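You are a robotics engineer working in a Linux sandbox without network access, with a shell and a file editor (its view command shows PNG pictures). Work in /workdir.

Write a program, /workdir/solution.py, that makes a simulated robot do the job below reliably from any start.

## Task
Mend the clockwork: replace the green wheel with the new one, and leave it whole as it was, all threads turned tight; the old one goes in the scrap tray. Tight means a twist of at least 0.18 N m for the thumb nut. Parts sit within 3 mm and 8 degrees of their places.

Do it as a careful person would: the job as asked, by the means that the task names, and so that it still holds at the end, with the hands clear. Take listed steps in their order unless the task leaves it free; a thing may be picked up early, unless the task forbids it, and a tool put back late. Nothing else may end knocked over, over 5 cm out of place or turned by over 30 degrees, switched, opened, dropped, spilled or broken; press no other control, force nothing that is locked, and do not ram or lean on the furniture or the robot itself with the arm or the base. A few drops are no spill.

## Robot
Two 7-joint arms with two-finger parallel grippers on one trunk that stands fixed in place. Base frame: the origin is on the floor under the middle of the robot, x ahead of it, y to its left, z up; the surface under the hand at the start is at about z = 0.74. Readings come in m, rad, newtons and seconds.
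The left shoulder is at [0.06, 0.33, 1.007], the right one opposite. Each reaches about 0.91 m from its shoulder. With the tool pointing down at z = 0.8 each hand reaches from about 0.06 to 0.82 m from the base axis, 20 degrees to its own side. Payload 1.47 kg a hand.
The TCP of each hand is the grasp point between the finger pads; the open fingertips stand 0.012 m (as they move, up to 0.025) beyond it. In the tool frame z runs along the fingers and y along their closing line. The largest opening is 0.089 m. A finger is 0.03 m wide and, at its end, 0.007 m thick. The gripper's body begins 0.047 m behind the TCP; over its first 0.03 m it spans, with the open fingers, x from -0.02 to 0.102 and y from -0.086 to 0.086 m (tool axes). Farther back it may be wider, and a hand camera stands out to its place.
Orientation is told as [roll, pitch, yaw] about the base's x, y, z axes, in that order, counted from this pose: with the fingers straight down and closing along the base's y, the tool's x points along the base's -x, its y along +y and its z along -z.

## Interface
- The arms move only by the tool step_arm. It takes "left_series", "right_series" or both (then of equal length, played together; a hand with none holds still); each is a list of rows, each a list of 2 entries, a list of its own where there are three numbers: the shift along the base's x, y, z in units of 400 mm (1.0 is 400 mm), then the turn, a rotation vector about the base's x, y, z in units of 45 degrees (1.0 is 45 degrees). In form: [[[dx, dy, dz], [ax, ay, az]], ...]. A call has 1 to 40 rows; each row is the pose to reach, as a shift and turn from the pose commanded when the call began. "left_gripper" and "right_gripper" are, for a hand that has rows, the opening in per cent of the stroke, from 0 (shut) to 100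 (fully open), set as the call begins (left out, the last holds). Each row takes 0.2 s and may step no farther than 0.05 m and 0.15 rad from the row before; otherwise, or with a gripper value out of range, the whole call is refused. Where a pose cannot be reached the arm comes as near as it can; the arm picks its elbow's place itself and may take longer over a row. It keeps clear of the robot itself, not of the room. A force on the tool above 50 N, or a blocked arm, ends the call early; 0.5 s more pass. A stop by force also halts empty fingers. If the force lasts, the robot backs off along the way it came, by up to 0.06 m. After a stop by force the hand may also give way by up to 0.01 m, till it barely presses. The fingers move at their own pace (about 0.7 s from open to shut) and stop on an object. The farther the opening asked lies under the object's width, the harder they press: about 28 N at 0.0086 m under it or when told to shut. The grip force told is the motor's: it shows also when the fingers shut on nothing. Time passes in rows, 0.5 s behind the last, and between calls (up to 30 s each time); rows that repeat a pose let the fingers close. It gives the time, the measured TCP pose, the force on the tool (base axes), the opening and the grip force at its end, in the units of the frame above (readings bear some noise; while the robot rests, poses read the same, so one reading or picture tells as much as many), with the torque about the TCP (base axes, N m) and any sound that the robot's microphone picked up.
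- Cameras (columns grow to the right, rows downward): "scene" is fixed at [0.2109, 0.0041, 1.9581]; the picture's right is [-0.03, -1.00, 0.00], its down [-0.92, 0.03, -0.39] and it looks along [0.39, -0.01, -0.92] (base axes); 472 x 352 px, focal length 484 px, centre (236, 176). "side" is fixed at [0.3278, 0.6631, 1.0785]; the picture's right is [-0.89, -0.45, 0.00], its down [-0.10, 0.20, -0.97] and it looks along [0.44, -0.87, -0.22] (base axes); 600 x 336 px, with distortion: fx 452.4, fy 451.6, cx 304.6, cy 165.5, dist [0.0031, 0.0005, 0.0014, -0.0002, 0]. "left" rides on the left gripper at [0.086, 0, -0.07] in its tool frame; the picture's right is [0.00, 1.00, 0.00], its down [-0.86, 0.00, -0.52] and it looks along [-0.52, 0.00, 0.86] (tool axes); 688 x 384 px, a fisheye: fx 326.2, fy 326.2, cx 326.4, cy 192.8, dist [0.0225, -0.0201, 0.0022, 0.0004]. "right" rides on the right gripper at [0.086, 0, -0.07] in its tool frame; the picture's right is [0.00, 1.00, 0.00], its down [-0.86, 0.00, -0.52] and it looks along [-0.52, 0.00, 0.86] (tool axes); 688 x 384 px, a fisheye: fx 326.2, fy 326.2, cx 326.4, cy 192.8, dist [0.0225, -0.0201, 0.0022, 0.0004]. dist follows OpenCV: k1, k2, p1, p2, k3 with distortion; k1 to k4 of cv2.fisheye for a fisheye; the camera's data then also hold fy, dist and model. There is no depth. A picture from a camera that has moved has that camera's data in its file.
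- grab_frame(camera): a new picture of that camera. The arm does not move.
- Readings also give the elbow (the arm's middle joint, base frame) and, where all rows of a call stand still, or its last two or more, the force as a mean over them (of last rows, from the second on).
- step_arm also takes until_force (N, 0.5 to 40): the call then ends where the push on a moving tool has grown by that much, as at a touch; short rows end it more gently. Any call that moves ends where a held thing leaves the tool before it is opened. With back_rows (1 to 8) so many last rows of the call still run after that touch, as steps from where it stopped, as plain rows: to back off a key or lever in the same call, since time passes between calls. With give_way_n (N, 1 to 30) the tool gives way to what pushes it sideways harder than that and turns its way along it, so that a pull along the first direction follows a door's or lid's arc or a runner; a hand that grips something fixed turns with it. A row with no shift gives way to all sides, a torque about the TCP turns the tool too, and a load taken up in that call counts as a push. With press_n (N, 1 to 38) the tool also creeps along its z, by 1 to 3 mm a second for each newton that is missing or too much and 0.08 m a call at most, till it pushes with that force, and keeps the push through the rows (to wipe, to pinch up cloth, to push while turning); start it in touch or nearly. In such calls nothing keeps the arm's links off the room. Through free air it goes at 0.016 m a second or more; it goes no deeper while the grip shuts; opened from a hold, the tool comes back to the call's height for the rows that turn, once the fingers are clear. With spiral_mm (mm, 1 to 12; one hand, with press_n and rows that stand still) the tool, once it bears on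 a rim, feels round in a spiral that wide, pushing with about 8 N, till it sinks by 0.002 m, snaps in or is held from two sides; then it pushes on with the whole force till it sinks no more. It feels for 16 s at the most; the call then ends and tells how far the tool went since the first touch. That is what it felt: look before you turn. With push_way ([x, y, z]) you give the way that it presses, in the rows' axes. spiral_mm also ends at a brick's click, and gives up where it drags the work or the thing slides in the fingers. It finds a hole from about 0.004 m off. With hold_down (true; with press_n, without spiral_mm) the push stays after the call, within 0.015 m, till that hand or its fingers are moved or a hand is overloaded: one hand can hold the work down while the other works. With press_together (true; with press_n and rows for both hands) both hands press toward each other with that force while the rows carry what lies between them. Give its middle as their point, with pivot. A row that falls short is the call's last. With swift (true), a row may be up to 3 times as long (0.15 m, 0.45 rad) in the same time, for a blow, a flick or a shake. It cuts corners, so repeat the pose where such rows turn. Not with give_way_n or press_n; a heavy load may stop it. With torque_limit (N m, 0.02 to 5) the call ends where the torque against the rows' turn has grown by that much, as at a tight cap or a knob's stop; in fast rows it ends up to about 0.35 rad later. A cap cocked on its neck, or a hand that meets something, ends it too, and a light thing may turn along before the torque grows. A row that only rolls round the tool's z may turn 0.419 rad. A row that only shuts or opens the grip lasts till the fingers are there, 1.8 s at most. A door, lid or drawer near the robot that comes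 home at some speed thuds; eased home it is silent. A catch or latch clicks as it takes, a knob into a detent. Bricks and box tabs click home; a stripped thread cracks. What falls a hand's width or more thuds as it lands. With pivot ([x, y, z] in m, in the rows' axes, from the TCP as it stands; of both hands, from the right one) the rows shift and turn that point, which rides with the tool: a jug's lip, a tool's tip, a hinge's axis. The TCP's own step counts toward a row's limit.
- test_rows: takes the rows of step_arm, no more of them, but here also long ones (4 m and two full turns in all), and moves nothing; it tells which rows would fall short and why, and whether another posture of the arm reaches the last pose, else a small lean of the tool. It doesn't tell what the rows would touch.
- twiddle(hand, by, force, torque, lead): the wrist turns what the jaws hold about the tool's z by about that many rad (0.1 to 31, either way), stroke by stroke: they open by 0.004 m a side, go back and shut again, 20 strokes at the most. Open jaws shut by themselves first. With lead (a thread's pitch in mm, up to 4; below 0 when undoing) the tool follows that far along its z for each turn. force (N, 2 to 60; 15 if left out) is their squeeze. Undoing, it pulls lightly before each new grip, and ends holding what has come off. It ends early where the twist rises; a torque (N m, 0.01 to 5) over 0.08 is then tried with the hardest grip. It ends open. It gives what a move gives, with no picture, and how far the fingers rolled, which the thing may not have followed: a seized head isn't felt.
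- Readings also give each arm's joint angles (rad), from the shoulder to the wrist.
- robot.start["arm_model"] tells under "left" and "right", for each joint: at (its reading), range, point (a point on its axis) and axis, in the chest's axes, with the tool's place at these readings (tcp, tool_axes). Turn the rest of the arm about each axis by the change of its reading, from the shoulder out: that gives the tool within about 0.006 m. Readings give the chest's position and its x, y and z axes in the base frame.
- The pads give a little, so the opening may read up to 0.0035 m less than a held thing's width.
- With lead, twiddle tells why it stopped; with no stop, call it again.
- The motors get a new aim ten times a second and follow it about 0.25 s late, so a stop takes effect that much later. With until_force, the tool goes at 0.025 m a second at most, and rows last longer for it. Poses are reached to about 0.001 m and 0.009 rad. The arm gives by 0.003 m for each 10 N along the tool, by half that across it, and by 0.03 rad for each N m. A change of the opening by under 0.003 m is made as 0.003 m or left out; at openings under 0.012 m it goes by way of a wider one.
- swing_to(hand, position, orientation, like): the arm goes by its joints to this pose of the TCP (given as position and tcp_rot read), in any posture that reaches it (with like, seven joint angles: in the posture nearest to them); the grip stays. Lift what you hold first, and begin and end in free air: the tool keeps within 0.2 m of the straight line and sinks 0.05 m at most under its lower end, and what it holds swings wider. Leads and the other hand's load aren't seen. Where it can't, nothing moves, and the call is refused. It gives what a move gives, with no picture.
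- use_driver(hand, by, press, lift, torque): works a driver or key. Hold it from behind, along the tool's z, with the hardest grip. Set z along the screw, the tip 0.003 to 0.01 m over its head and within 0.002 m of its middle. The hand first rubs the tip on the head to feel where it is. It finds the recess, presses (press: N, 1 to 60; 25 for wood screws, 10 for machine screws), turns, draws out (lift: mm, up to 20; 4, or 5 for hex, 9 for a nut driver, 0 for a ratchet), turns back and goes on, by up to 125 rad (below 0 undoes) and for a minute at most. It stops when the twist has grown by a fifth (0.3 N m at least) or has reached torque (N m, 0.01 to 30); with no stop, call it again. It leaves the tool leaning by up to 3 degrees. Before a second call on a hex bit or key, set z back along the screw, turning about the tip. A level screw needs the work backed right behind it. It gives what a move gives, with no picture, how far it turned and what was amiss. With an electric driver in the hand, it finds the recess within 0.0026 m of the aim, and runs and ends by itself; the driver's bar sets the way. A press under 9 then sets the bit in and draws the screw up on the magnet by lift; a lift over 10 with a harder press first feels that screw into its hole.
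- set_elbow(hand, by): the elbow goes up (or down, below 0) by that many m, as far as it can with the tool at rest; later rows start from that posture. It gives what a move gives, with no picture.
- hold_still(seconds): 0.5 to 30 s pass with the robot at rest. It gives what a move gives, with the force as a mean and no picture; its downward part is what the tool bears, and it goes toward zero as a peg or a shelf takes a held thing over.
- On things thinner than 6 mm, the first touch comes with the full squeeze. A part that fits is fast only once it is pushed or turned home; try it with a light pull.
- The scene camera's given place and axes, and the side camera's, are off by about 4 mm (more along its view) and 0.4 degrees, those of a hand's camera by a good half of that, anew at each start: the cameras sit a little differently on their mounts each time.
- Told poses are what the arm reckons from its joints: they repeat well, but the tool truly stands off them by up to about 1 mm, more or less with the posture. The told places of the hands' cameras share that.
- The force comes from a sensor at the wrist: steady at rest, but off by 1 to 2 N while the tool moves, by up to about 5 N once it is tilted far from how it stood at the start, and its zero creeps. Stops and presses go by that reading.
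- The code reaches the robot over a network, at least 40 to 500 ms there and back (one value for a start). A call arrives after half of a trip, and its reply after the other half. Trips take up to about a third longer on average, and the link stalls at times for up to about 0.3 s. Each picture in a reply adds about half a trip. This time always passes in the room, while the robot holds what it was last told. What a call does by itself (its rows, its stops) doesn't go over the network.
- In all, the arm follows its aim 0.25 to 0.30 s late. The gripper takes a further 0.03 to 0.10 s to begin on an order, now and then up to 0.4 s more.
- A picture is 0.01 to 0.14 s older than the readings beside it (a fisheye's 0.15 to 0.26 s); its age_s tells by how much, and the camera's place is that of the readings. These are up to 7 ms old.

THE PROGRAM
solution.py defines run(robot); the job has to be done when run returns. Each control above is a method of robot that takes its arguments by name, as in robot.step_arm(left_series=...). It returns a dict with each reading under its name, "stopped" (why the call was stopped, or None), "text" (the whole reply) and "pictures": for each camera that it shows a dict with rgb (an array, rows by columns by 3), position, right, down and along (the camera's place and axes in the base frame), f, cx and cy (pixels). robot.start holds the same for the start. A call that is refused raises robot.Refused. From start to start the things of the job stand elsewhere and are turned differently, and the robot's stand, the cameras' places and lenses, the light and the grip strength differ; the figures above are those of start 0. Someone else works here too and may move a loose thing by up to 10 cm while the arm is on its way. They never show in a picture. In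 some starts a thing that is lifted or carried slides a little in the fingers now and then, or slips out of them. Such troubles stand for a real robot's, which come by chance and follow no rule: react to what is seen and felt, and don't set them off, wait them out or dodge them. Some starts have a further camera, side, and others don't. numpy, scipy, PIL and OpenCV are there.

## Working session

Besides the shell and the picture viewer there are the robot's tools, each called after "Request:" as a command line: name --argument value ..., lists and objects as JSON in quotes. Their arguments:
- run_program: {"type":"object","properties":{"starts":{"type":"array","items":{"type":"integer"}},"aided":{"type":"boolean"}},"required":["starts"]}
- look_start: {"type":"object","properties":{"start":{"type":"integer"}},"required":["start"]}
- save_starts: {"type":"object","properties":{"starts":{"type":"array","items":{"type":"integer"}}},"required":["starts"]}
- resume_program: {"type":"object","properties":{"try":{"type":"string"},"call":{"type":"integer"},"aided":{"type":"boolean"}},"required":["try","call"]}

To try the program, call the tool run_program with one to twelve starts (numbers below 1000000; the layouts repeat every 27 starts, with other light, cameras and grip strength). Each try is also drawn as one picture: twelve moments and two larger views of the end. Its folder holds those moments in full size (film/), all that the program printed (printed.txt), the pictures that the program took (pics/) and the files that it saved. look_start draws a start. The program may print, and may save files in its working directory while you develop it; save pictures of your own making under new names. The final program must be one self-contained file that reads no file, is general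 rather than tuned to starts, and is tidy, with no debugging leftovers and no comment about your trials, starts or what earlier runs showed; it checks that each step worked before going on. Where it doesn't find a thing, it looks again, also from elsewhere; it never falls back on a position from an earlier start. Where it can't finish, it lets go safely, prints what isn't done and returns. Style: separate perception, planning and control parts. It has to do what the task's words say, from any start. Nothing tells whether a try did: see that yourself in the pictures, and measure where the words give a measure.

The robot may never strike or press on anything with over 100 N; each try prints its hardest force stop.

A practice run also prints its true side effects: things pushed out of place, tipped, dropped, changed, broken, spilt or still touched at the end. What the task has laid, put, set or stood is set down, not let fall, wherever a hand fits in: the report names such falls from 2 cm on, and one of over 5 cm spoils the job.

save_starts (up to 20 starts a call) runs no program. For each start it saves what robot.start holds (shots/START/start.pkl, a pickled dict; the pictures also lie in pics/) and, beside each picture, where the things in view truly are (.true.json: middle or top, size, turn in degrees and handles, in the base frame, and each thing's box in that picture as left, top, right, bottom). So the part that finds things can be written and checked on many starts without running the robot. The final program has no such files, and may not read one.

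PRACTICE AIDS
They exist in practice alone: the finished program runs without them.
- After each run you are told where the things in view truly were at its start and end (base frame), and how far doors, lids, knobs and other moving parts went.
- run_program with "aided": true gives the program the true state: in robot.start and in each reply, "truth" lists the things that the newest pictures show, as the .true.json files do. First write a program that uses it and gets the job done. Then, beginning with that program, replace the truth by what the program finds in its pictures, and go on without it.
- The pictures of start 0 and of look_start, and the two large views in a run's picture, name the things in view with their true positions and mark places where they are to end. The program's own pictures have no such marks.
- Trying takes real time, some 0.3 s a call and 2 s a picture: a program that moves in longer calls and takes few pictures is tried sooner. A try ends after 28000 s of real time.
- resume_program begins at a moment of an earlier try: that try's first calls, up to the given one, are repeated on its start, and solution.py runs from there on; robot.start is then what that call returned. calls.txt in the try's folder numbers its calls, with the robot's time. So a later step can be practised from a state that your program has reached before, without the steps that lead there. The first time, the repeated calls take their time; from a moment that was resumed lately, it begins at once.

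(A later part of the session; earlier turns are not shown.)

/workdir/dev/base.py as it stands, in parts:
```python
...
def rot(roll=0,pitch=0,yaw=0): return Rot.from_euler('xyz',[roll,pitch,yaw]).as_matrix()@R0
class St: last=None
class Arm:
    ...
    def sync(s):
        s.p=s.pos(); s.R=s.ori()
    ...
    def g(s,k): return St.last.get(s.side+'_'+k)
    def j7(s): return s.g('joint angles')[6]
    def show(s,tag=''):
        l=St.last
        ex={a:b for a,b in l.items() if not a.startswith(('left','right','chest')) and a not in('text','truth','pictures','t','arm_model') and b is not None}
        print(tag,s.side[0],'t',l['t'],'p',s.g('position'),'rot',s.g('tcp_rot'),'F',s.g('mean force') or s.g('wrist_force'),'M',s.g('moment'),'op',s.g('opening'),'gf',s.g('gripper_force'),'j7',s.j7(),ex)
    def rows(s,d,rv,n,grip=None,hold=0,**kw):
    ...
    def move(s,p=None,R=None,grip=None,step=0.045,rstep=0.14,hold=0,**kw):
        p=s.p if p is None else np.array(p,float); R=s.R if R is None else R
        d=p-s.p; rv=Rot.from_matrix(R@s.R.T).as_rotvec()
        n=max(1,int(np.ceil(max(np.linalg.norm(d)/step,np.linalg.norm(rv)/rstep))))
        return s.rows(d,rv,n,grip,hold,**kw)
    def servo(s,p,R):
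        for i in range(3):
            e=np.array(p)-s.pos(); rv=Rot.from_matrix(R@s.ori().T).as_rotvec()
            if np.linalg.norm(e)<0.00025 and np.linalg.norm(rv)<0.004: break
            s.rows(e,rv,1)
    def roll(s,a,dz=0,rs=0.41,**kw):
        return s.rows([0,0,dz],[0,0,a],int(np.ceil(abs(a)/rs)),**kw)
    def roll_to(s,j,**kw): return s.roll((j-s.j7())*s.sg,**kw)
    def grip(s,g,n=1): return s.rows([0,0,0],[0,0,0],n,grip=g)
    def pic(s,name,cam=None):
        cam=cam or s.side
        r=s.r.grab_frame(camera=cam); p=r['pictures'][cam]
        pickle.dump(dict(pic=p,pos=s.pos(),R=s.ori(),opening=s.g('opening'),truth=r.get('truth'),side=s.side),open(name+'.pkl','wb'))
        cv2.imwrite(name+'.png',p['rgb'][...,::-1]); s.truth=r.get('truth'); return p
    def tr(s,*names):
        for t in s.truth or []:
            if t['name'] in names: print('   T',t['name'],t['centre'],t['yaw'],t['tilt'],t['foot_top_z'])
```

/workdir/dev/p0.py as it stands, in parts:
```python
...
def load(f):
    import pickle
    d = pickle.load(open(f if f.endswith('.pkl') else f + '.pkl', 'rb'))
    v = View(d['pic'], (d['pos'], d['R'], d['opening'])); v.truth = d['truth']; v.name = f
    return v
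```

```bash
cd /workdir; cat > dev/e8.py <<'E'
def run(robot):
    A=Arm(robot,'left'); x,y=0.655,0.136; park=(0.5005,0.1705)
    R=rot(0,0,0.5)
    A.move([*park,0.85],R,grip=50); A.move([*park,0.768],step=0.02); A.servo([*park,0.768],R); A.grip(0); A.show('grip')
    A.move([*park,0.88],step=0.03); A.pic('n_held'); A.move([x,y,0.88]); A.roll_to(2.7); R=rot(0,0,A.g('tcp_rot')[2])
    A.move([x,y,0.858],R,step=0.015); A.servo([x,y,0.858],R); A.pic('n_over'); A.tr('thumb nut')
    for off in((0.002,0),(0.0013,0),(0,-0.002),(0,-0.0013)):
        A.move([x+off[0],y+off[1],0.855],R,step=0.005); A.show('pre%s'%(off,))
        A.move([x+off[0],y+off[1],0.842],step=0.001,until_force=2); A.show('probe')
        A.move([A.p[0],A.p[1],0.855],R,step=0.005)
    A.move([x+0.0025,y,0.855],R,step=0.005)
    A.move([x+0.0025,y,0.842],step=0.001,until_force=2); A.show('probe')
    A.rows([0,0,0],[0,0,0],3,press_n=4,spiral_mm=4); A.show('spiral'); print(St.last['text'][:500])
    A.pic('n_on'); A.tr('thumb nut')
    for k in range(10):
        A.roll(-5.4,dz=-0.00086,torque_limit=0.1); A.show('turned%d'%k)
        if St.last['stopped']: break
        A.grip(40); A.roll_to(2.7); A.grip(0); A.show('regrip')
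    A.rows([0,0,0],[0,0,0],3); A.show('hold')
    A.pic('n_tight'); A.tr('thumb nut')
    A.grip(40); A.roll_to(2.0); A.grip(0); A.rows([0,0,0],[0,0,0],3); A.show('regrip')
    for k in range(14):
        A.rows([0,0,0],[0,0,-0.03],1,hold=2); A.show('inch')
        if abs(A.g('moment')[2])>0.33: break
    A.grip(40); A.move(A.p+[0,0,0.05]); A.pic('n_end'); print(A.truth)
E
cat dev/base.py dev/e8.py > solution.py
```

```text
(no output)
```

Request:
resume_program --try "006_start0" --call 96 --aided true

```text
start 0: the program ran to its end; ended at 317 s after 79 calls; force stops 0; side effects: none; picture: runs/010_start0/film.png
truly, at the start (base frame, m): spring barrel middle [0.655, 0.093, 0.786], turned -90.0 degrees; new wheel middle [0.556, 0.083, 0.76], turned -66.0 degrees; steel wheel middle [0.655, 0.021, 0.786], turned -90.0 degrees; clock bridge middle [0.655, 0.055, 0.817], turned -90.0 degrees; thumb nut middle [0.655, 0.136, 0.82], turned -90.0 degrees; thumb nut middle [0.655, -0.026, 0.82], turned -90.0 degrees; green wheel middle [0.655, 0.055, 0.786], turned -90.0 degrees; scrap tray inside top [0.71, -0.17, 0.744], turned -90.0 degrees; wheel stand middle [0.67, 0.265, 0.756], turned -90.0 degrees; clock frame middle [0.685, 0.055, 0.782], turned -90.0 degrees; yellow plug middle [0.519, 0.472, 0.747], turned -180.0 degrees; scrap tray middle [0.71, -0.17, 0.751], turned -90.0 degrees; blue plug middle [0.574, 0.467, 0.747], turned -180.0 degrees; green plug middle [0.469, 0.517, 0.747], turned -180.0 degrees
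truly, at the end (base frame, m): spring barrel middle [0.655, 0.093, 0.786], turned -90.0 degrees; new wheel middle [0.556, 0.083, 0.76], turned -66.0 degrees; steel wheel middle [0.655, 0.021, 0.786], turned -90.0 degrees; clock bridge middle [0.655, 0.055, 0.817], turned -90.0 degrees; thumb nut middle [0.655, 0.136, 0.82], turned -60.0 degrees; thumb nut middle [0.5, -0.08, 0.747], turned -70.0 degrees; green wheel middle [0.655, 0.055, 0.786], turned -90.0 degrees; scrap tray inside top [0.71, -0.17, 0.744], turned -90.0 degrees; clock frame middle [0.685, 0.055, 0.782], turned -90.0 degrees; wheel stand middle [0.67, 0.265, 0.756], turned -90.0 degrees; scrap tray middle [0.71, -0.17, 0.751], turned -90.0 degrees; blue plug middle [0.574, 0.467, 0.747], turned -180.0 degrees; clock leaflet middle [0.99, -0.028, 0.873], turned -93.0 degrees; yellow plug middle [0.519, 0.472, 0.747], turned -180.0 degrees; red plug middle [0.624, 0.527, 0.747], turned -180.0 degrees; green plug middle [0.469, 0.517, 0.747], turned -180.0 degrees
l t 307.9 p [0.6549, 0.1367, 0.8399] rot [-0.005, 0.004, -1.575] F [3.7, 1.79, 1.65] M [0.06, -0.21, 0.18] op 0.0258 gf 27.8 j7 1.44 {}
inch l t 309.2 p [0.6549, 0.137, 0.8399] rot [-0.003, 0.005, -1.604] F [3.98, 1.18, 0.45] M [0.03, -0.21, 0.15] op 0.0258 gf 27.8 j7 1.412 {}
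inch l t 310.4 p [0.6549, 0.1369, 0.8398] rot [-0.001, 0.002, -1.639] F [4.14, 0.85, 0.45] M [0.03, 0.07, 0.07] op 0.0258 gf 27.8 j7 1.377 {}
inch l t 311.6 p [0.655, 0.1371, 0.8398] rot [-0.007, 0.003, -1.67] F [4.31, 1.1, 0.5] M [0.08, -0.24, 0.11] op 0.0258 gf 28.2 j7 1.351 {}
inch l t 312.8 p [0.6549, 0.1368, 0.8398] rot [-0.003, 0.007, -1.696] F [4.14, 1.81, 0.67] M [0.08, -0.19, 0.11] op 0.0255 gf 28.2 j7 1.328 {}
inch l t 314.1 p [0.655, 0.1366, 0.8398] rot [-0.005, 0.003, -1.73] F [4.92, 1.35, 0.44] M [0.0, -0.02, 0.09] op 0.0255 gf 27.9 j7 1.295 {}
[{'name': 'spring barrel', 'centre': [0.655, 0.093, 0.786], 'size': [0.06, 0.06, 0.041], 'yaw': -90.0, 'tilt': 0, 'foot_top_z': [0.766, 0.807]}, {'name': 'new wheel', 'centre': [0.556, 0.083, 0.76], 'size': [0.052, 0.052, 0.041], 'yaw': -66.0, 'tilt': 0, 'foot_top_z': [0.74, 0.781]}, {'name': 'steel wheel', 'centre': [0.655, 0.021, 0.786], 'size': [0.046, 0.046, 0.041], 'yaw': -90.0, 'tilt': 0, 'foot_top_z': [0.766, 0.807]}, {'name': 'clock bridge', 'centre': [0.655, 0.055, 0.817], 'size': [0.188, 0.02, 0.018], 'yaw': -90.0, 'tilt': 0, 'foot_top_z': [0.808, 0.826]}, {'name': 'thumb nut', 'centre': [0.655, 0.136, 0.82], 'size': [0.026, 0.026, 0.015], 'yaw': -60.0, 'tilt': 0, 'foot_top_z': [0.813, 0.828]}, {'name': 'thumb nut', 'centre': [0.5, -0.08, 0.747], 'size': [0.026, 0.026, 0.015], 'yaw': -70.0, 'tilt': 0, 'foot_top_z': [0.74, 0.755]}, {'name': 'green wheel', 'centre': [0.655, 0.055, 0.786], 'size': [0.052, 0.052, 0.041], 'yaw': -90.0, 'tilt': 0, 'foot_top_z': [0.766, 0.807]}, {'name': 'scrap tray inside', 'top': [0.71, -0.17, 0.744], 'size': [0.12, 0.12], 'yaw': -90.0}, {'name': 'clock frame', 'centre': [0.685, 0.055, 0.782], 'size': [0.21, 0.164, 0.084], 'yaw': -90.0, 'tilt': 0, 'foot_top_z': [0.74, 0.824]}, {'name':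 'wheel stand', 'centre': [0.67, 0.265, 0.756], 'size': [0.07, 0.15, 0.032], 'yaw': -90.0, 'tilt': 0, 'foot_top_z': [0.74, 0.772]}, {'name': 'scrap tray', 'centre': [0.71, -0.17, 0.751], 'size': [0.13, 0.13, 0.022], 'yaw': -90.0, 'tilt': 0, 'foot_top_z': [0.74, 0.762]}, {'name': 'clock leaflet', 'centre': [0.99, -0.028, 0.873], 'size': [0.42, 0.193, 0.265], 'yaw': -93.0, 'tilt': 0, 'foot_top_z': [0.74, 1.005]}]
```

```bash
cd /workdir; cut -c1-330 runs/010_start0/printed.txt | head -70
```

```text
grip l t 195.2 p [0.4999, 0.1702, 0.767] rot [0.002, 0.0, 0.502] F [-0.04, 0.2, 0.0] M [-0.03, 0.02, -0.01] op 0.0251 gf 27.6 j7 -2.457 {}
   T thumb nut [0.656, 0.135, 0.839] -48.0 0 [0.831, 0.846]
   T thumb nut [0.5, -0.08, 0.747] -70.0 0 [0.74, 0.755]
pre(0.002, 0) l t 208.6 p [0.6565, 0.1366, 0.8547] rot [0.0, -0.002, -0.616] F [0.1, 0.2, -0.3] M [-0.01, 0.02, 0.0] op 0.0251 gf 28.1 j7 2.349 {}
probe l t 210.5 p [0.6568, 0.1369, 0.851] rot [0.0, -0.002, -0.616] F [0.1, 0.2, 0.3] M [-0.02, -0.01, 0.01] op 0.0251 gf 28.3 j7 2.347 {'stopped': "stopped in row 7 (left hand): the force on the tool changed by as much as was asked; the commanded pose now lies on the row's line, as far along as the tool got", 'stopped in row 7 
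pre(0.0013, 0) l t 212.2 p [0.6562, 0.1357, 0.8545] rot [0.0, -0.002, -0.616] F [-0.2, 0.1, -0.6] M [-0.02, -0.02, -0.01] op 0.0251 gf 27.2 j7 2.353 {}
probe l t 214.1 p [0.6567, 0.1358, 0.8509] rot [0.0, -0.002, -0.616] F [0.2, 0.3, 0.3] M [-0.04, 0.01, 0.0] op 0.0251 gf 28.0 j7 2.351 {'stopped': "stopped in row 7 (left hand): the force on the tool changed by as much as was asked; the commanded pose now lies on the row's line, as far along as the tool got", 'stopped in row 7 (
pre(0, -0.002) l t 215.8 p [0.6542, 0.1337, 0.8554] rot [0.0, -0.002, -0.607] F [-0.3, 0.5, -0.4] M [-0.06, -0.04, 0.0] op 0.0251 gf 28.3 j7 2.365 {}
probe l t 217.8 p [0.6546, 0.1336, 0.8508] rot [0.0, -0.002, -0.607] F [-0.1, 0.1, 0.4] M [-0.02, -0.01, 0.01] op 0.0251 gf 28.5 j7 2.363 {'stopped': "stopped in row 7 (left hand): the force on the tool changed by as much as was asked; the commanded pose now lies on the row's line, as far along as the tool got", 'stopped in row 
pre(0, -0.0013) l t 219.4 p [0.6547, 0.1349, 0.8546] rot [0.007, 0.004, -0.616] F [-0.2, 0.3, -0.5] M [-0.04, -0.02, 0.0] op 0.0251 gf 27.6 j7 2.36 {}
probe l t 221.5 p [0.655, 0.1347, 0.851] rot [0.007, 0.004, -0.616] F [0.1, 0.1, 0.4] M [-0.02, -0.01, 0.0] op 0.0251 gf 27.6 j7 2.358 {'stopped': "stopped in row 8 (left hand): the force on the tool changed by as much as was asked; the commanded pose now lies on the row's line, as far along as the tool got", 'stopped in row 8 (
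probe l t 225.1 p [0.6573, 0.1361, 0.8508] rot [0.0, -0.002, -0.616] F [0.1, 0.4, 0.4] M [-0.06, -0.01, 0.01] op 0.0251 gf 27.3 j7 2.354 {'stopped': "stopped in row 7 (left hand): the force on the tool changed by as much as was asked; the commanded pose now lies on the row's line, as far along as the tool got", 'stopped in row 7
spiral l t 229.2 p [0.6545, 0.1365, 0.8456] rot [-0.003, 0.004, -0.616] F [-0.8, 0.7, 2.72] M [-0.03, 0.04, 0.02] op 0.0251 gf 27.5 j7 2.353 {'stopped': 'stopped in row 3 (left hand): it sank and bears again, or is held from two sides; the commanded pose is now the measured one', 'the left tool went since the first touch': [-0.0
t: 229.2
left_position: [0.6545, 0.1365, 0.8456]
left_tcp_rot: [-0.003, 0.004, -0.616]
left_wrist_force: [0.3, 0.4, 0.2]
left_mean force: [-0.8, 0.7, 2.72]
left_moment: [-0.03, 0.04, 0.02]
left_opening: 0.0251
left_gripper_force: 27.5
left_joint angles: [1.047, 1.03, -1.157, 1.421, 0.951, 1.309, 2.353]
left_elbow: [0.2329, 0.1271, 1.1401]
right_position: [0.4196, -0.2801, 0.9799]
right_tcp_rot: [-0.003, 0.0, -0.496]
right_wrist_force: [0.0, 0.1, 0.2]
right_mean force: [-0.04, -0.03, 0.25]
right_
   T thumb nut [0.655, 0.136, 0.826] -48.0 0 [0.819, 0.834]
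   T thumb nut [0.5, -0.08, 0.747] -70.0 0 [0.74, 0.755]
turned0 l t 233.1 p [0.6541, 0.1359, 0.845] rot [-0.007, 0.003, 0.264] F [0.6, -1.6, -0.3] M [-0.07, 0.01, 0.0] op 0.0251 gf 27.5 j7 -2.681 {}
regrip l t 238.8 p [0.6544, 0.1365, 0.8448] rot [-0.002, 0.002, -0.634] F [0.12, 0.45, -0.09] M [-0.04, -0.01, 0.03] op 0.0255 gf 28.3 j7 2.339 {}
turned1 l t 242.2 p [0.6541, 0.1356, 0.844] rot [-0.005, 0.002, 0.245] F [0.6, -1.5, -0.1] M [-0.03, 0.01, 0.01] op 0.0255 gf 27.9 j7 -2.709 {}
regrip l t 248.0 p [0.6542, 0.1365, 0.8434] rot [-0.003, 0.003, -0.625] F [-0.22, 0.04, 0.0] M [-0.04, 0.01, 0.0] op 0.0258 gf 28.1 j7 2.342 {}
turned2 l t 252.2 p [0.6539, 0.1357, 0.8427] rot [-0.005, 0.006, 0.26] F [0.2, -1.4, 0.2] M [-0.05, 0.04, -0.01] op 0.0258 gf 27.5 j7 -2.695 {}
regrip l t 257.9 p [0.6545, 0.1364, 0.8432] rot [-0.002, 0.002, -0.623] F [-0.43, 0.06, 0.05] M [-0.04, 0.04, 0.03] op 0.0255 gf 27.8 j7 2.342 {}
turned3 l t 261.3 p [0.6543, 0.1358, 0.8424] rot [-0.009, 0.002, 0.253] F [0.3, -2.0, 0.1] M [-0.05, 0.0, -0.02] op 0.0255 gf 27.7 j7 -2.693 {}
regrip l t 267.0 p [0.6543, 0.1363, 0.8422] rot [-0.002, 0.004, -0.613] F [-0.07, 0.11, 0.08] M [-0.04, 0.02, 0.02] op 0.0255 gf 27.6 j7 2.351 {}
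turned4 l t 270.8 p [0.654, 0.1357, 0.8414] rot [-0.007, 0.002, 0.265] F [0.1, -2.0, 0.2] M [-0.01, 0.0, -0.02] op 0.0255 gf 27.5 j7 -2.693 {}
regrip l t 276.3 p [0.6541, 0.1366, 0.8412] rot [-0.002, 0.001, -0.621] F [-0.42, 0.07, 0.37] M [-0.05, 0.0, 0.02] op 0.0258 gf 27.8 j7 2.34 {}
turned5 l t 280.1 p [0.6539, 0.1358, 0.8403] rot [-0.007, 0.005, 0.262] F [0.0, -2.2, 0.0] M [0.0, 0.01, 0.03] op 0.0258 gf 27.9 j7 -2.697 {}
regrip l t 285.6 p [0.654, 0.1365, 0.8402] rot [-0.002, 0.003, -0.619] F [-0.46, 0.27, 0.0] M [-0.02, 0.0, 0.01] op 0.0255 gf 28.4 j7 2.344 {}
turned6 l t 289.3 p [0.654, 0.1357, 0.8394] rot [-0.007, 0.002, 0.267] F [-0.4, -0.6, 0.0] M [0.07, -0.04, -0.1] op 0.0255 gf 28.0 j7 -2.7 {'stopped': 'stopped in row 14 (left hand): the torque grew by the amount asked; the commanded pose is now the measured one', 'stopped in row 14 (left hand)': 'the torque grew by the amount a
hold l t 290.5 p [0.654, 0.1356, 0.8394] rot [-0.007, 0.002, 0.272] F [-0.46, -0.34, 0.05] M [0.04, -0.06, 0.14] op 0.0255 gf 28.2 j7 -2.695 {}
   T thumb nut [0.655, 0.136, 0.82] -54.0 0 [0.813, 0.828]
   T thumb nut [0.5, -0.08, 0.747] -70.0 0 [0.74, 0.755]
regrip l t 296.9 p [0.6547, 0.1357, 0.8404] rot [-0.002, 0.002, -1.309] F [3.92, 0.35, 0.38] M [0.05, -0.21, 0.07] op 0.0255 gf 27.7 j7 1.686 {}
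inch l t 298.2 p [0.6547, 0.1357, 0.8404] rot [-0.002, 0.002, -1.342] F [2.84, 0.31, 1.43] M [-0.02, -0.13, 0.21] op 0.0255 gf 27.7 j7 1.656 {}
inch l t 299.4 p [0.6547, 0.1358, 0.8404] rot [-0.002, 0.001, -1.368] F [3.82, 0.16, 1.7] M [0.02, -0.12, 0.22] op 0.0255 gf 27.5 j7 1.632 {}
inch l t 300.6 p [0.6547, 0.1358, 0.8404] rot [-0.002, 0.002, -1.396] F [3.24, 0.31, 1.75] M [0.03, -0.21, 0.2] op 0.0255 gf 28.6 j7 1.606 {}
inch l t 301.8 p [0.6547, 0.136, 0.8404] rot [-0.005, 0.002, -1.424] F [2.94, 0.36, 1.71] M [-0.06, -0.05, 0.21] op 0.0255 gf 27.9 j7 1.58 {}
inch l t 303.1 p [0.6547, 0.1363, 0.8401] rot [-0.002, 0.003, -1.452] F [3.39, 1.32, 1.66] M [-0.06, 0.02, 0.16] op 0.0255 gf 27.5 j7 1.553 {}
inch l t 304.3 p [0.6547, 0.1366, 0.8401] rot [-0.002, 0.0, -1.487] F [3.9, 1.02, 1.7] M [0.01, -0.09, 0.24] op 0.0258 gf 27.2 j7 1.517 {}
inch l t 305.5 p [0.6548, 0.1369, 0.84] rot [-0.005, 0.002, -1.517] F [3.39, 1.05, 1.8] M [0.03, -0.24, 0.21] op 0.0258 gf 27.6 j7 1.492 {}
inch l t 306.7 p [0.6547, 0.1371, 0.84] rot [-0.002, 0.002, -1.545] F [3.47, 1.27, 1.62] M [0.09, -0.12, 0.2] op 0.0258 gf 27.9 j7 1.464 {}
inch l t 307.9 p [0.6549, 0.1367, 0.8399] rot [-0.005, 0.004, -1.575] F [3.7, 1.79, 1.65] M [0.06, -0.21, 0.18] op 0.0258 gf 27.8 j7 1.44 {}
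inch l t 309.2 p [0.6549, 0.137, 0.8399] rot [-0.003, 0.005, -1.604] F [3.98, 1.18, 0.45] M [0.03, -0.21, 0.15] op 0.0258 gf 27.8 j7 1.412 {}
inch l t 310.4 p [0.6549, 0.1369, 0.8398] rot [-0.001, 0.002, -1.639] F [4.14, 0.85, 0.45] M [0.03, 0.07, 0.07] op 0.0258 gf 27.8 j7 1.377 {}
inch l t 311.6 p [0.655, 0.1371, 0.8398] rot [-0.007, 0.003, -1.67] F [4.31, 1.1, 0.5] M [0.08, -0.24, 0.11] op 0.0258 gf 28.2 j7 1.351 {}
inch l t 312.8 p [0.6549, 0.1368, 0.8398] rot [-0.003, 0.007, -1.696] F [4.14, 1.81, 0.67] M [0.08, -0.19, 0.11] op 0.0255 gf 28.2 j7 1.328 {}
inch l t 314.1 p [0.655, 0.1366, 0.8398] rot [-0.005, 0.003, -1.73] F [4.92, 1.35, 0.44] M [0.0, -0.02, 0.09] op 0.0255 gf 27.9 j7 1.295 {}
[{'name': 'spring barrel', 'centre': [0.655, 0.093, 0.786], 'size': [0.06, 0.06, 0.041], 'yaw': -90.0, 'tilt': 0, 'foot_top_z': [0.766, 0.807]}, {'name': 'new wheel', 'centre': [0.556, 0.083, 0.76], 'size': [0.052, 0.052, 0.041], 'yaw': -66.0, 'tilt': 0, 'foot_top_z': [0.74, 0.781]}, {'name': 'steel wheel', 'centre': [0.655, 0.0
```

```bash
cd /workdir; grep -n "grab" runs/010_start0/calls.txt | tail -5; grep -h -i "twiddle\|twist" runs/00[45]_start0/printed.txt | cut -c1-420 | head; cat > dev/e9.py <<'E'
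def yawof(A,n):
    r=A.r.grab_frame(camera=A.side)
    print('    nut',[(t['centre'],t['yaw']) for t in r['truth'] if t['name']=='thumb nut' and t['centre'][1]>0.1])
def short(A,tag):
    print(tag,'t',St.last['t'],'yaw',A.g('tcp_rot')[2],'F',A.g('mean force') or A.g('wrist_force'),'M',A.g('moment'),'op',A.g('opening'),'gf',A.g('gripper_force'),'j7',A.j7(),(St.last['stopped'] or '')[:90])
def run(robot):
    A=Arm(robot,'left')
    A.grip(40); A.roll_to(2.0); A.move([0.6546,0.1360,0.8404]); yawof(A,0)
    for tq in(0.2,0.3):
        St.last=robot.twiddle(hand='left',by=3.0,force=60,torque=tq,lead=1.0); A.sync(); short(A,'tw%g'%tq)
        print([l for l in St.last['text'].split('\n') if not l.startswith(('left_','right_','chest'))]); yawof(A,0)
    for rs,lim in((0.02,0.25),(0.05,0.25),(0.15,0.3),(0.4,0.35)):
        A.grip(40); A.roll_to(2.0); A.grip(0); short(A,'gripped')
        A.roll(-0.8,rs=rs,torque_limit=lim); short(A,'roll %g %g'%(rs,lim))
        for i in range(3):
            St.last=robot.hold_still(seconds=0.5); short(A,'   hold')
        yawof(A,0)
E
cat dev/base.py dev/e9.py > solution.py
```

```text
104:104 197.5 s grab_frame
111:111 207.7 s grab_frame
127:127 229.3 s grab_frame
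154:154 290.6 s grab_frame
175:175 317.0 s grab_frame
```

Request:
resume_program --try "010_start0" --call 154 --aided true

```text
start 0: the program ran to its end; ended at 352 s after 40 calls; force stops 0; side effects: ck nut1 is still touched; picture: runs/011_start0/film.png
truly, at the start (base frame, m): spring barrel middle [0.655, 0.093, 0.786], turned -90.0 degrees; new wheel middle [0.556, 0.083, 0.76], turned -66.0 degrees; steel wheel middle [0.655, 0.021, 0.786], turned -90.0 degrees; clock bridge middle [0.655, 0.055, 0.817], turned -90.0 degrees; thumb nut middle [0.655, 0.136, 0.82], turned -90.0 degrees; thumb nut middle [0.655, -0.026, 0.82], turned -90.0 degrees; green wheel middle [0.655, 0.055, 0.786], turned -90.0 degrees; scrap tray inside top [0.71, -0.17, 0.744], turned -90.0 degrees; wheel stand middle [0.67, 0.265, 0.756], turned -90.0 degrees; clock frame middle [0.685, 0.055, 0.782], turned -90.0 degrees; yellow plug middle [0.519, 0.472, 0.747], turned -180.0 degrees; scrap tray middle [0.71, -0.17, 0.751], turned -90.0 degrees; blue plug middle [0.574, 0.467, 0.747], turned -180.0 degrees; green plug middle [0.469, 0.517, 0.747], turned -180.0 degrees
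truly, at the end (base frame, m): spring barrel middle [0.655, 0.093, 0.786], turned -90.0 degrees; new wheel middle [0.556, 0.083, 0.76], turned -66.0 degrees; steel wheel middle [0.655, 0.021, 0.786], turned -90.0 degrees; clock bridge middle [0.655, 0.055, 0.817], turned -90.0 degrees; thumb nut middle [0.655, 0.136, 0.82], turned -65.0 degrees; thumb nut middle [0.5, -0.08, 0.747], turned -70.0 degrees; green wheel middle [0.655, 0.055, 0.786], turned -90.0 degrees; scrap tray inside top [0.71, -0.17, 0.744], turned -90.0 degrees; clock frame middle [0.685, 0.055, 0.782], turned -90.0 degrees; wheel stand middle [0.67, 0.265, 0.756], turned -90.0 degrees; scrap tray middle [0.71, -0.17, 0.751], turned -90.0 degrees; blue plug middle [0.574, 0.467, 0.747], turned -180.0 degrees; clock leaflet middle [0.99, -0.028, 0.873], turned -93.0 degrees; yellow plug middle [0.519, 0.472, 0.747], turned -180.0 degrees; red plug middle [0.624, 0.527, 0.747], turned -180.0 degrees; green plug middle [0.469, 0.517, 0.747], turned -180.0 degrees
he wrist rose to the torque asked for']
    nut [([0.655, 0.136, 0.82], -64.0)]
gripped t 324.9 yaw -1.014 F [-0.58, -0.11, 0.56] M [0.06, -0.03, -0.03] op 0.0255 gf 27.6 j7 1.983 
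roll 0.02 0.25 t 325.9 yaw -1.035 F [-0.9, -0.1, 0.5] M [0.06, -0.11, -0.13] op 0.0258 gf 27.7 j7 1.963 stopped in row 3 (left hand): the torque grew by the amount asked; the commanded pose is n
   hold t 327.0 yaw -1.032 F [-0.13, 0.08, 0.68] M [0.07, -0.21, 0.0] op 0.0258 gf 28.4 j7 1.967 
   hold t 328.1 yaw -1.032 F [-0.12, 0.09, 0.7] M [0.07, -0.21, 0.03] op 0.0258 gf 27.4 j7 1.969 
   hold t 329.1 yaw -1.03 F [-0.1, 0.07, 0.72] M [0.08, -0.05, -0.01] op 0.0258 gf 27.9 j7 1.969 
    nut [([0.655, 0.136, 0.82], -64.0)]
gripped t 332.3 yaw -0.997 F [-0.34, 0.0, 0.42] M [0.08, -0.15, 0.0] op 0.0255 gf 28.2 j7 2.002 
roll 0.05 0.25 t 333.3 yaw -1.019 F [0.3, 0.2, 0.2] M [-0.02, -0.02, -0.14] op 0.0255 gf 27.7 j7 1.983 stopped in row 3 (left hand): the torque grew by the amount asked; the commanded pose is n
   hold t 334.3 yaw -1.014 F [0.15, -0.03, 0.55] M [-0.07, 0.11, -0.06] op 0.0255 gf 28.1 j7 1.986 
   hold t 335.4 yaw -1.012 F [0.27, -0.22, 0.6] M [-0.12, 0.13, 0.02] op 0.0255 gf 27.7 j7 1.986 
   hold t 336.4 yaw -1.012 F [0.29, -0.26, 0.58] M [-0.11, 0.07, 0.05] op 0.0255 gf 28.3 j7 1.988 
    nut [([0.655, 0.136, 0.82], -64.0)]
gripped t 339.4 yaw -1.004 F [-0.19, 0.21, 0.36] M [-0.02, 0.04, -0.03] op 0.0255 gf 27.8 j7 1.997 
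roll 0.15 0.3 t 341.3 yaw -1.407 F [-0.3, 0.6, 0.1] M [-0.06, 0.01, -0.13] op 0.0251 gf 27.2 j7 1.625 stopped in row 5 (left hand): the torque grew by the amount asked; the commanded pose is n
   hold t 342.3 yaw -1.401 F [-0.01, 0.0, 0.44] M [0.04, -0.08, -0.05] op 0.0251 gf 28.0 j7 1.628 
   hold t 343.4 yaw -1.401 F [0.02, -0.3, 0.51] M [-0.05, -0.17, 0.03] op 0.0251 gf 28.0 j7 1.628 
   hold t 344.5 yaw -1.4 F [-0.01, -0.42, 0.52] M [-0.03, 0.2, -0.03] op 0.0251 gf 27.8 j7 1.63 
    nut [([0.655, 0.136, 0.82], -64.0)]
gripped t 347.4 yaw -1.026 F [-0.66, -0.07, 0.48] M [-0.03, 0.2, 0.03] op 0.0255 gf 27.9 j7 1.988 
roll 0.4 0.35 t 348.4 yaw -1.831 F [0.4, 0.1, 0.1] M [-0.01, -0.04, 0.11] op 0.0255 gf 27.5 j7 1.223 
   hold t 349.5 yaw -1.834 F [0.46, -0.2, 0.56] M [-0.02, 0.07, -0.03] op 0.0255 gf 27.7 j7 1.222 
   hold t 350.6 yaw -1.834 F [0.36, -0.57, 0.65] M [0.0, 0.19, -0.1] op 0.0255 gf 27.7 j7 1.22 
   hold t 351.6 yaw -1.834 F [0.38, -0.77, 0.66] M [0.0, -0.12, -0.05] op 0.0255 gf 27.8 j7 1.22 
    nut [([0.655, 0.136, 0.82], -65.0)]
```

```bash
cd /workdir; cut -c1-400 runs/011_start0/printed.txt | head -70
```

```text
    nut [([0.655, 0.136, 0.82], -54.0)]
tw0.2 t 308.3 yaw -1.353 F [-0.06, 0.13, -0.02] M [-0.01, 0.0, 0.0] op 0.0384 gf 0.0 j7 1.651 the twist at the wrist rose to the torque asked for
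['t: 308.3', 'fingers rolled: 0.017', 'strokes: 2', 'stopped: the twist at the wrist rose to the torque asked for']
    nut [([0.655, 0.136, 0.82], -63.0)]
tw0.3 t 321.5 yaw -1.41 F [-0.28, 0.1, 0.28] M [-0.01, -0.01, 0.01] op 0.0384 gf 0.1 j7 1.604 the twist at the wrist rose to the torque asked for
['t: 321.5', 'fingers rolled: 0.017', 'strokes: 2', 'stopped: the twist at the wrist rose to the torque asked for']
    nut [([0.655, 0.136, 0.82], -64.0)]
gripped t 324.9 yaw -1.014 F [-0.58, -0.11, 0.56] M [0.06, -0.03, -0.03] op 0.0255 gf 27.6 j7 1.983 
roll 0.02 0.25 t 325.9 yaw -1.035 F [-0.9, -0.1, 0.5] M [0.06, -0.11, -0.13] op 0.0258 gf 27.7 j7 1.963 stopped in row 3 (left hand): the torque grew by the amount asked; the commanded pose is n
   hold t 327.0 yaw -1.032 F [-0.13, 0.08, 0.68] M [0.07, -0.21, 0.0] op 0.0258 gf 28.4 j7 1.967 
   hold t 328.1 yaw -1.032 F [-0.12, 0.09, 0.7] M [0.07, -0.21, 0.03] op 0.0258 gf 27.4 j7 1.969 
   hold t 329.1 yaw -1.03 F [-0.1, 0.07, 0.72] M [0.08, -0.05, -0.01] op 0.0258 gf 27.9 j7 1.969 
    nut [([0.655, 0.136, 0.82], -64.0)]
gripped t 332.3 yaw -0.997 F [-0.34, 0.0, 0.42] M [0.08, -0.15, 0.0] op 0.0255 gf 28.2 j7 2.002 
roll 0.05 0.25 t 333.3 yaw -1.019 F [0.3, 0.2, 0.2] M [-0.02, -0.02, -0.14] op 0.0255 gf 27.7 j7 1.983 stopped in row 3 (left hand): the torque grew by the amount asked; the commanded pose is n
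   hold t 334.3 yaw -1.014 F [0.15, -0.03, 0.55] M [-0.07, 0.11, -0.06] op 0.0255 gf 28.1 j7 1.986 
   hold t 335.4 yaw -1.012 F [0.27, -0.22, 0.6] M [-0.12, 0.13, 0.02] op 0.0255 gf 27.7 j7 1.986 
   hold t 336.4 yaw -1.012 F [0.29, -0.26, 0.58] M [-0.11, 0.07, 0.05] op 0.0255 gf 28.3 j7 1.988 
    nut [([0.655, 0.136, 0.82], -64.0)]
gripped t 339.4 yaw -1.004 F [-0.19, 0.21, 0.36] M [-0.02, 0.04, -0.03] op 0.0255 gf 27.8 j7 1.997 
roll 0.15 0.3 t 341.3 yaw -1.407 F [-0.3, 0.6, 0.1] M [-0.06, 0.01, -0.13] op 0.0251 gf 27.2 j7 1.625 stopped in row 5 (left hand): the torque grew by the amount asked; the commanded pose is n
   hold t 342.3 yaw -1.401 F [-0.01, 0.0, 0.44] M [0.04, -0.08, -0.05] op 0.0251 gf 28.0 j7 1.628 
   hold t 343.4 yaw -1.401 F [0.02, -0.3, 0.51] M [-0.05, -0.17, 0.03] op 0.0251 gf 28.0 j7 1.628 
   hold t 344.5 yaw -1.4 F [-0.01, -0.42, 0.52] M [-0.03, 0.2, -0.03] op 0.0251 gf 27.8 j7 1.63 
    nut [([0.655, 0.136, 0.82], -64.0)]
gripped t 347.4 yaw -1.026 F [-0.66, -0.07, 0.48] M [-0.03, 0.2, 0.03] op 0.0255 gf 27.9 j7 1.988 
roll 0.4 0.35 t 348.4 yaw -1.831 F [0.4, 0.1, 0.1] M [-0.01, -0.04, 0.11] op 0.0255 gf 27.5 j7 1.223 
   hold t 349.5 yaw -1.834 F [0.46, -0.2, 0.56] M [-0.02, 0.07, -0.03] op 0.0255 gf 27.7 j7 1.222 
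   hold t 350.6 yaw -1.834 F [0.36, -0.57, 0.65] M [0.0, 0.19, -0.1] op 0.0255 gf 27.7 j7 1.22 
   hold t 351.6 yaw -1.834 F [0.38, -0.77, 0.66] M [0.0, -0.12, -0.05] op 0.0255 gf 27.8 j7 1.22 
    nut [([0.655, 0.136, 0.82], -65.0)]
```

```bash
cd /workdir; python3 - <<'E'
import cv2,numpy as np
fs=['runs/008_start0/d1','runs/007_start0/c11','runs/007_start0/c17','runs/006_start0/nl_held2','runs/007_start0/c4','runs/008_start0/d0']
ims=[]
for f in fs:
    im=cv2.imread(f+'.png')[130:384,210:442]
    im=cv2.resize(im,None,fx=2,fy=2,interpolation=cv2.INTER_CUBIC); cv2.putText(im,f[-12:],(5,15),0,.5,(0,255,0)); ims.append(im)
cv2.imwrite('m1.png',np.vstack([np.hstack(ims[:3]),np.hstack(ims[3:])]))
E
python3 - <<'E'
import pickle,numpy as np,json
st=pickle.load(open('/workdir/shots/0/start.pkl','rb'))
m=st['arm_model']['left']; print(json.dumps(m)[:1500])
E
```

```text
{"at": [0.67684, -0.2988, -0.26162, 2.18271, -0.08046, 1.24913, -2.68938], "range": [[-3.05433, 3.05433], [-2.02458, 2.05949], [-3.05433, 3.05433], [-0.05236, 3.15905], [-3.05433, 3.05433], [-1.65806, 3.10669], [-3.05433, 3.05433]], "point": [[0.06, 0.33, 0.0], [0.06, 0.33, 0.0], [-0.0072, 0.384, 0.28], [0.0391, 0.3642, 0.2949], [0.3561, 0.2173, 0.2599], [0.3561, 0.2173, 0.2599], [0.4245, 0.1842, 0.1629]], "axis": [[0.0, 0.0, -1.0], [0.6263, 0.7796, 0.0], [0.2295, -0.1843, -0.9557], [0.4123, 0.9079, -0.0761], [-0.8535, 0.4141, 0.3163], [0.4366, 0.8997, 0.0001], [0.0, -0.0001, 1.0]], "slides": [false, false, false, false, false, false, false], "tcp": [0.4245, 0.1842, 0.0131], "tool_axes": [[-1.0, -0.0004, 0.0], [-0.0004, 1.0, 0.0001], [0.0, 0.0001, -1.0]]}
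```

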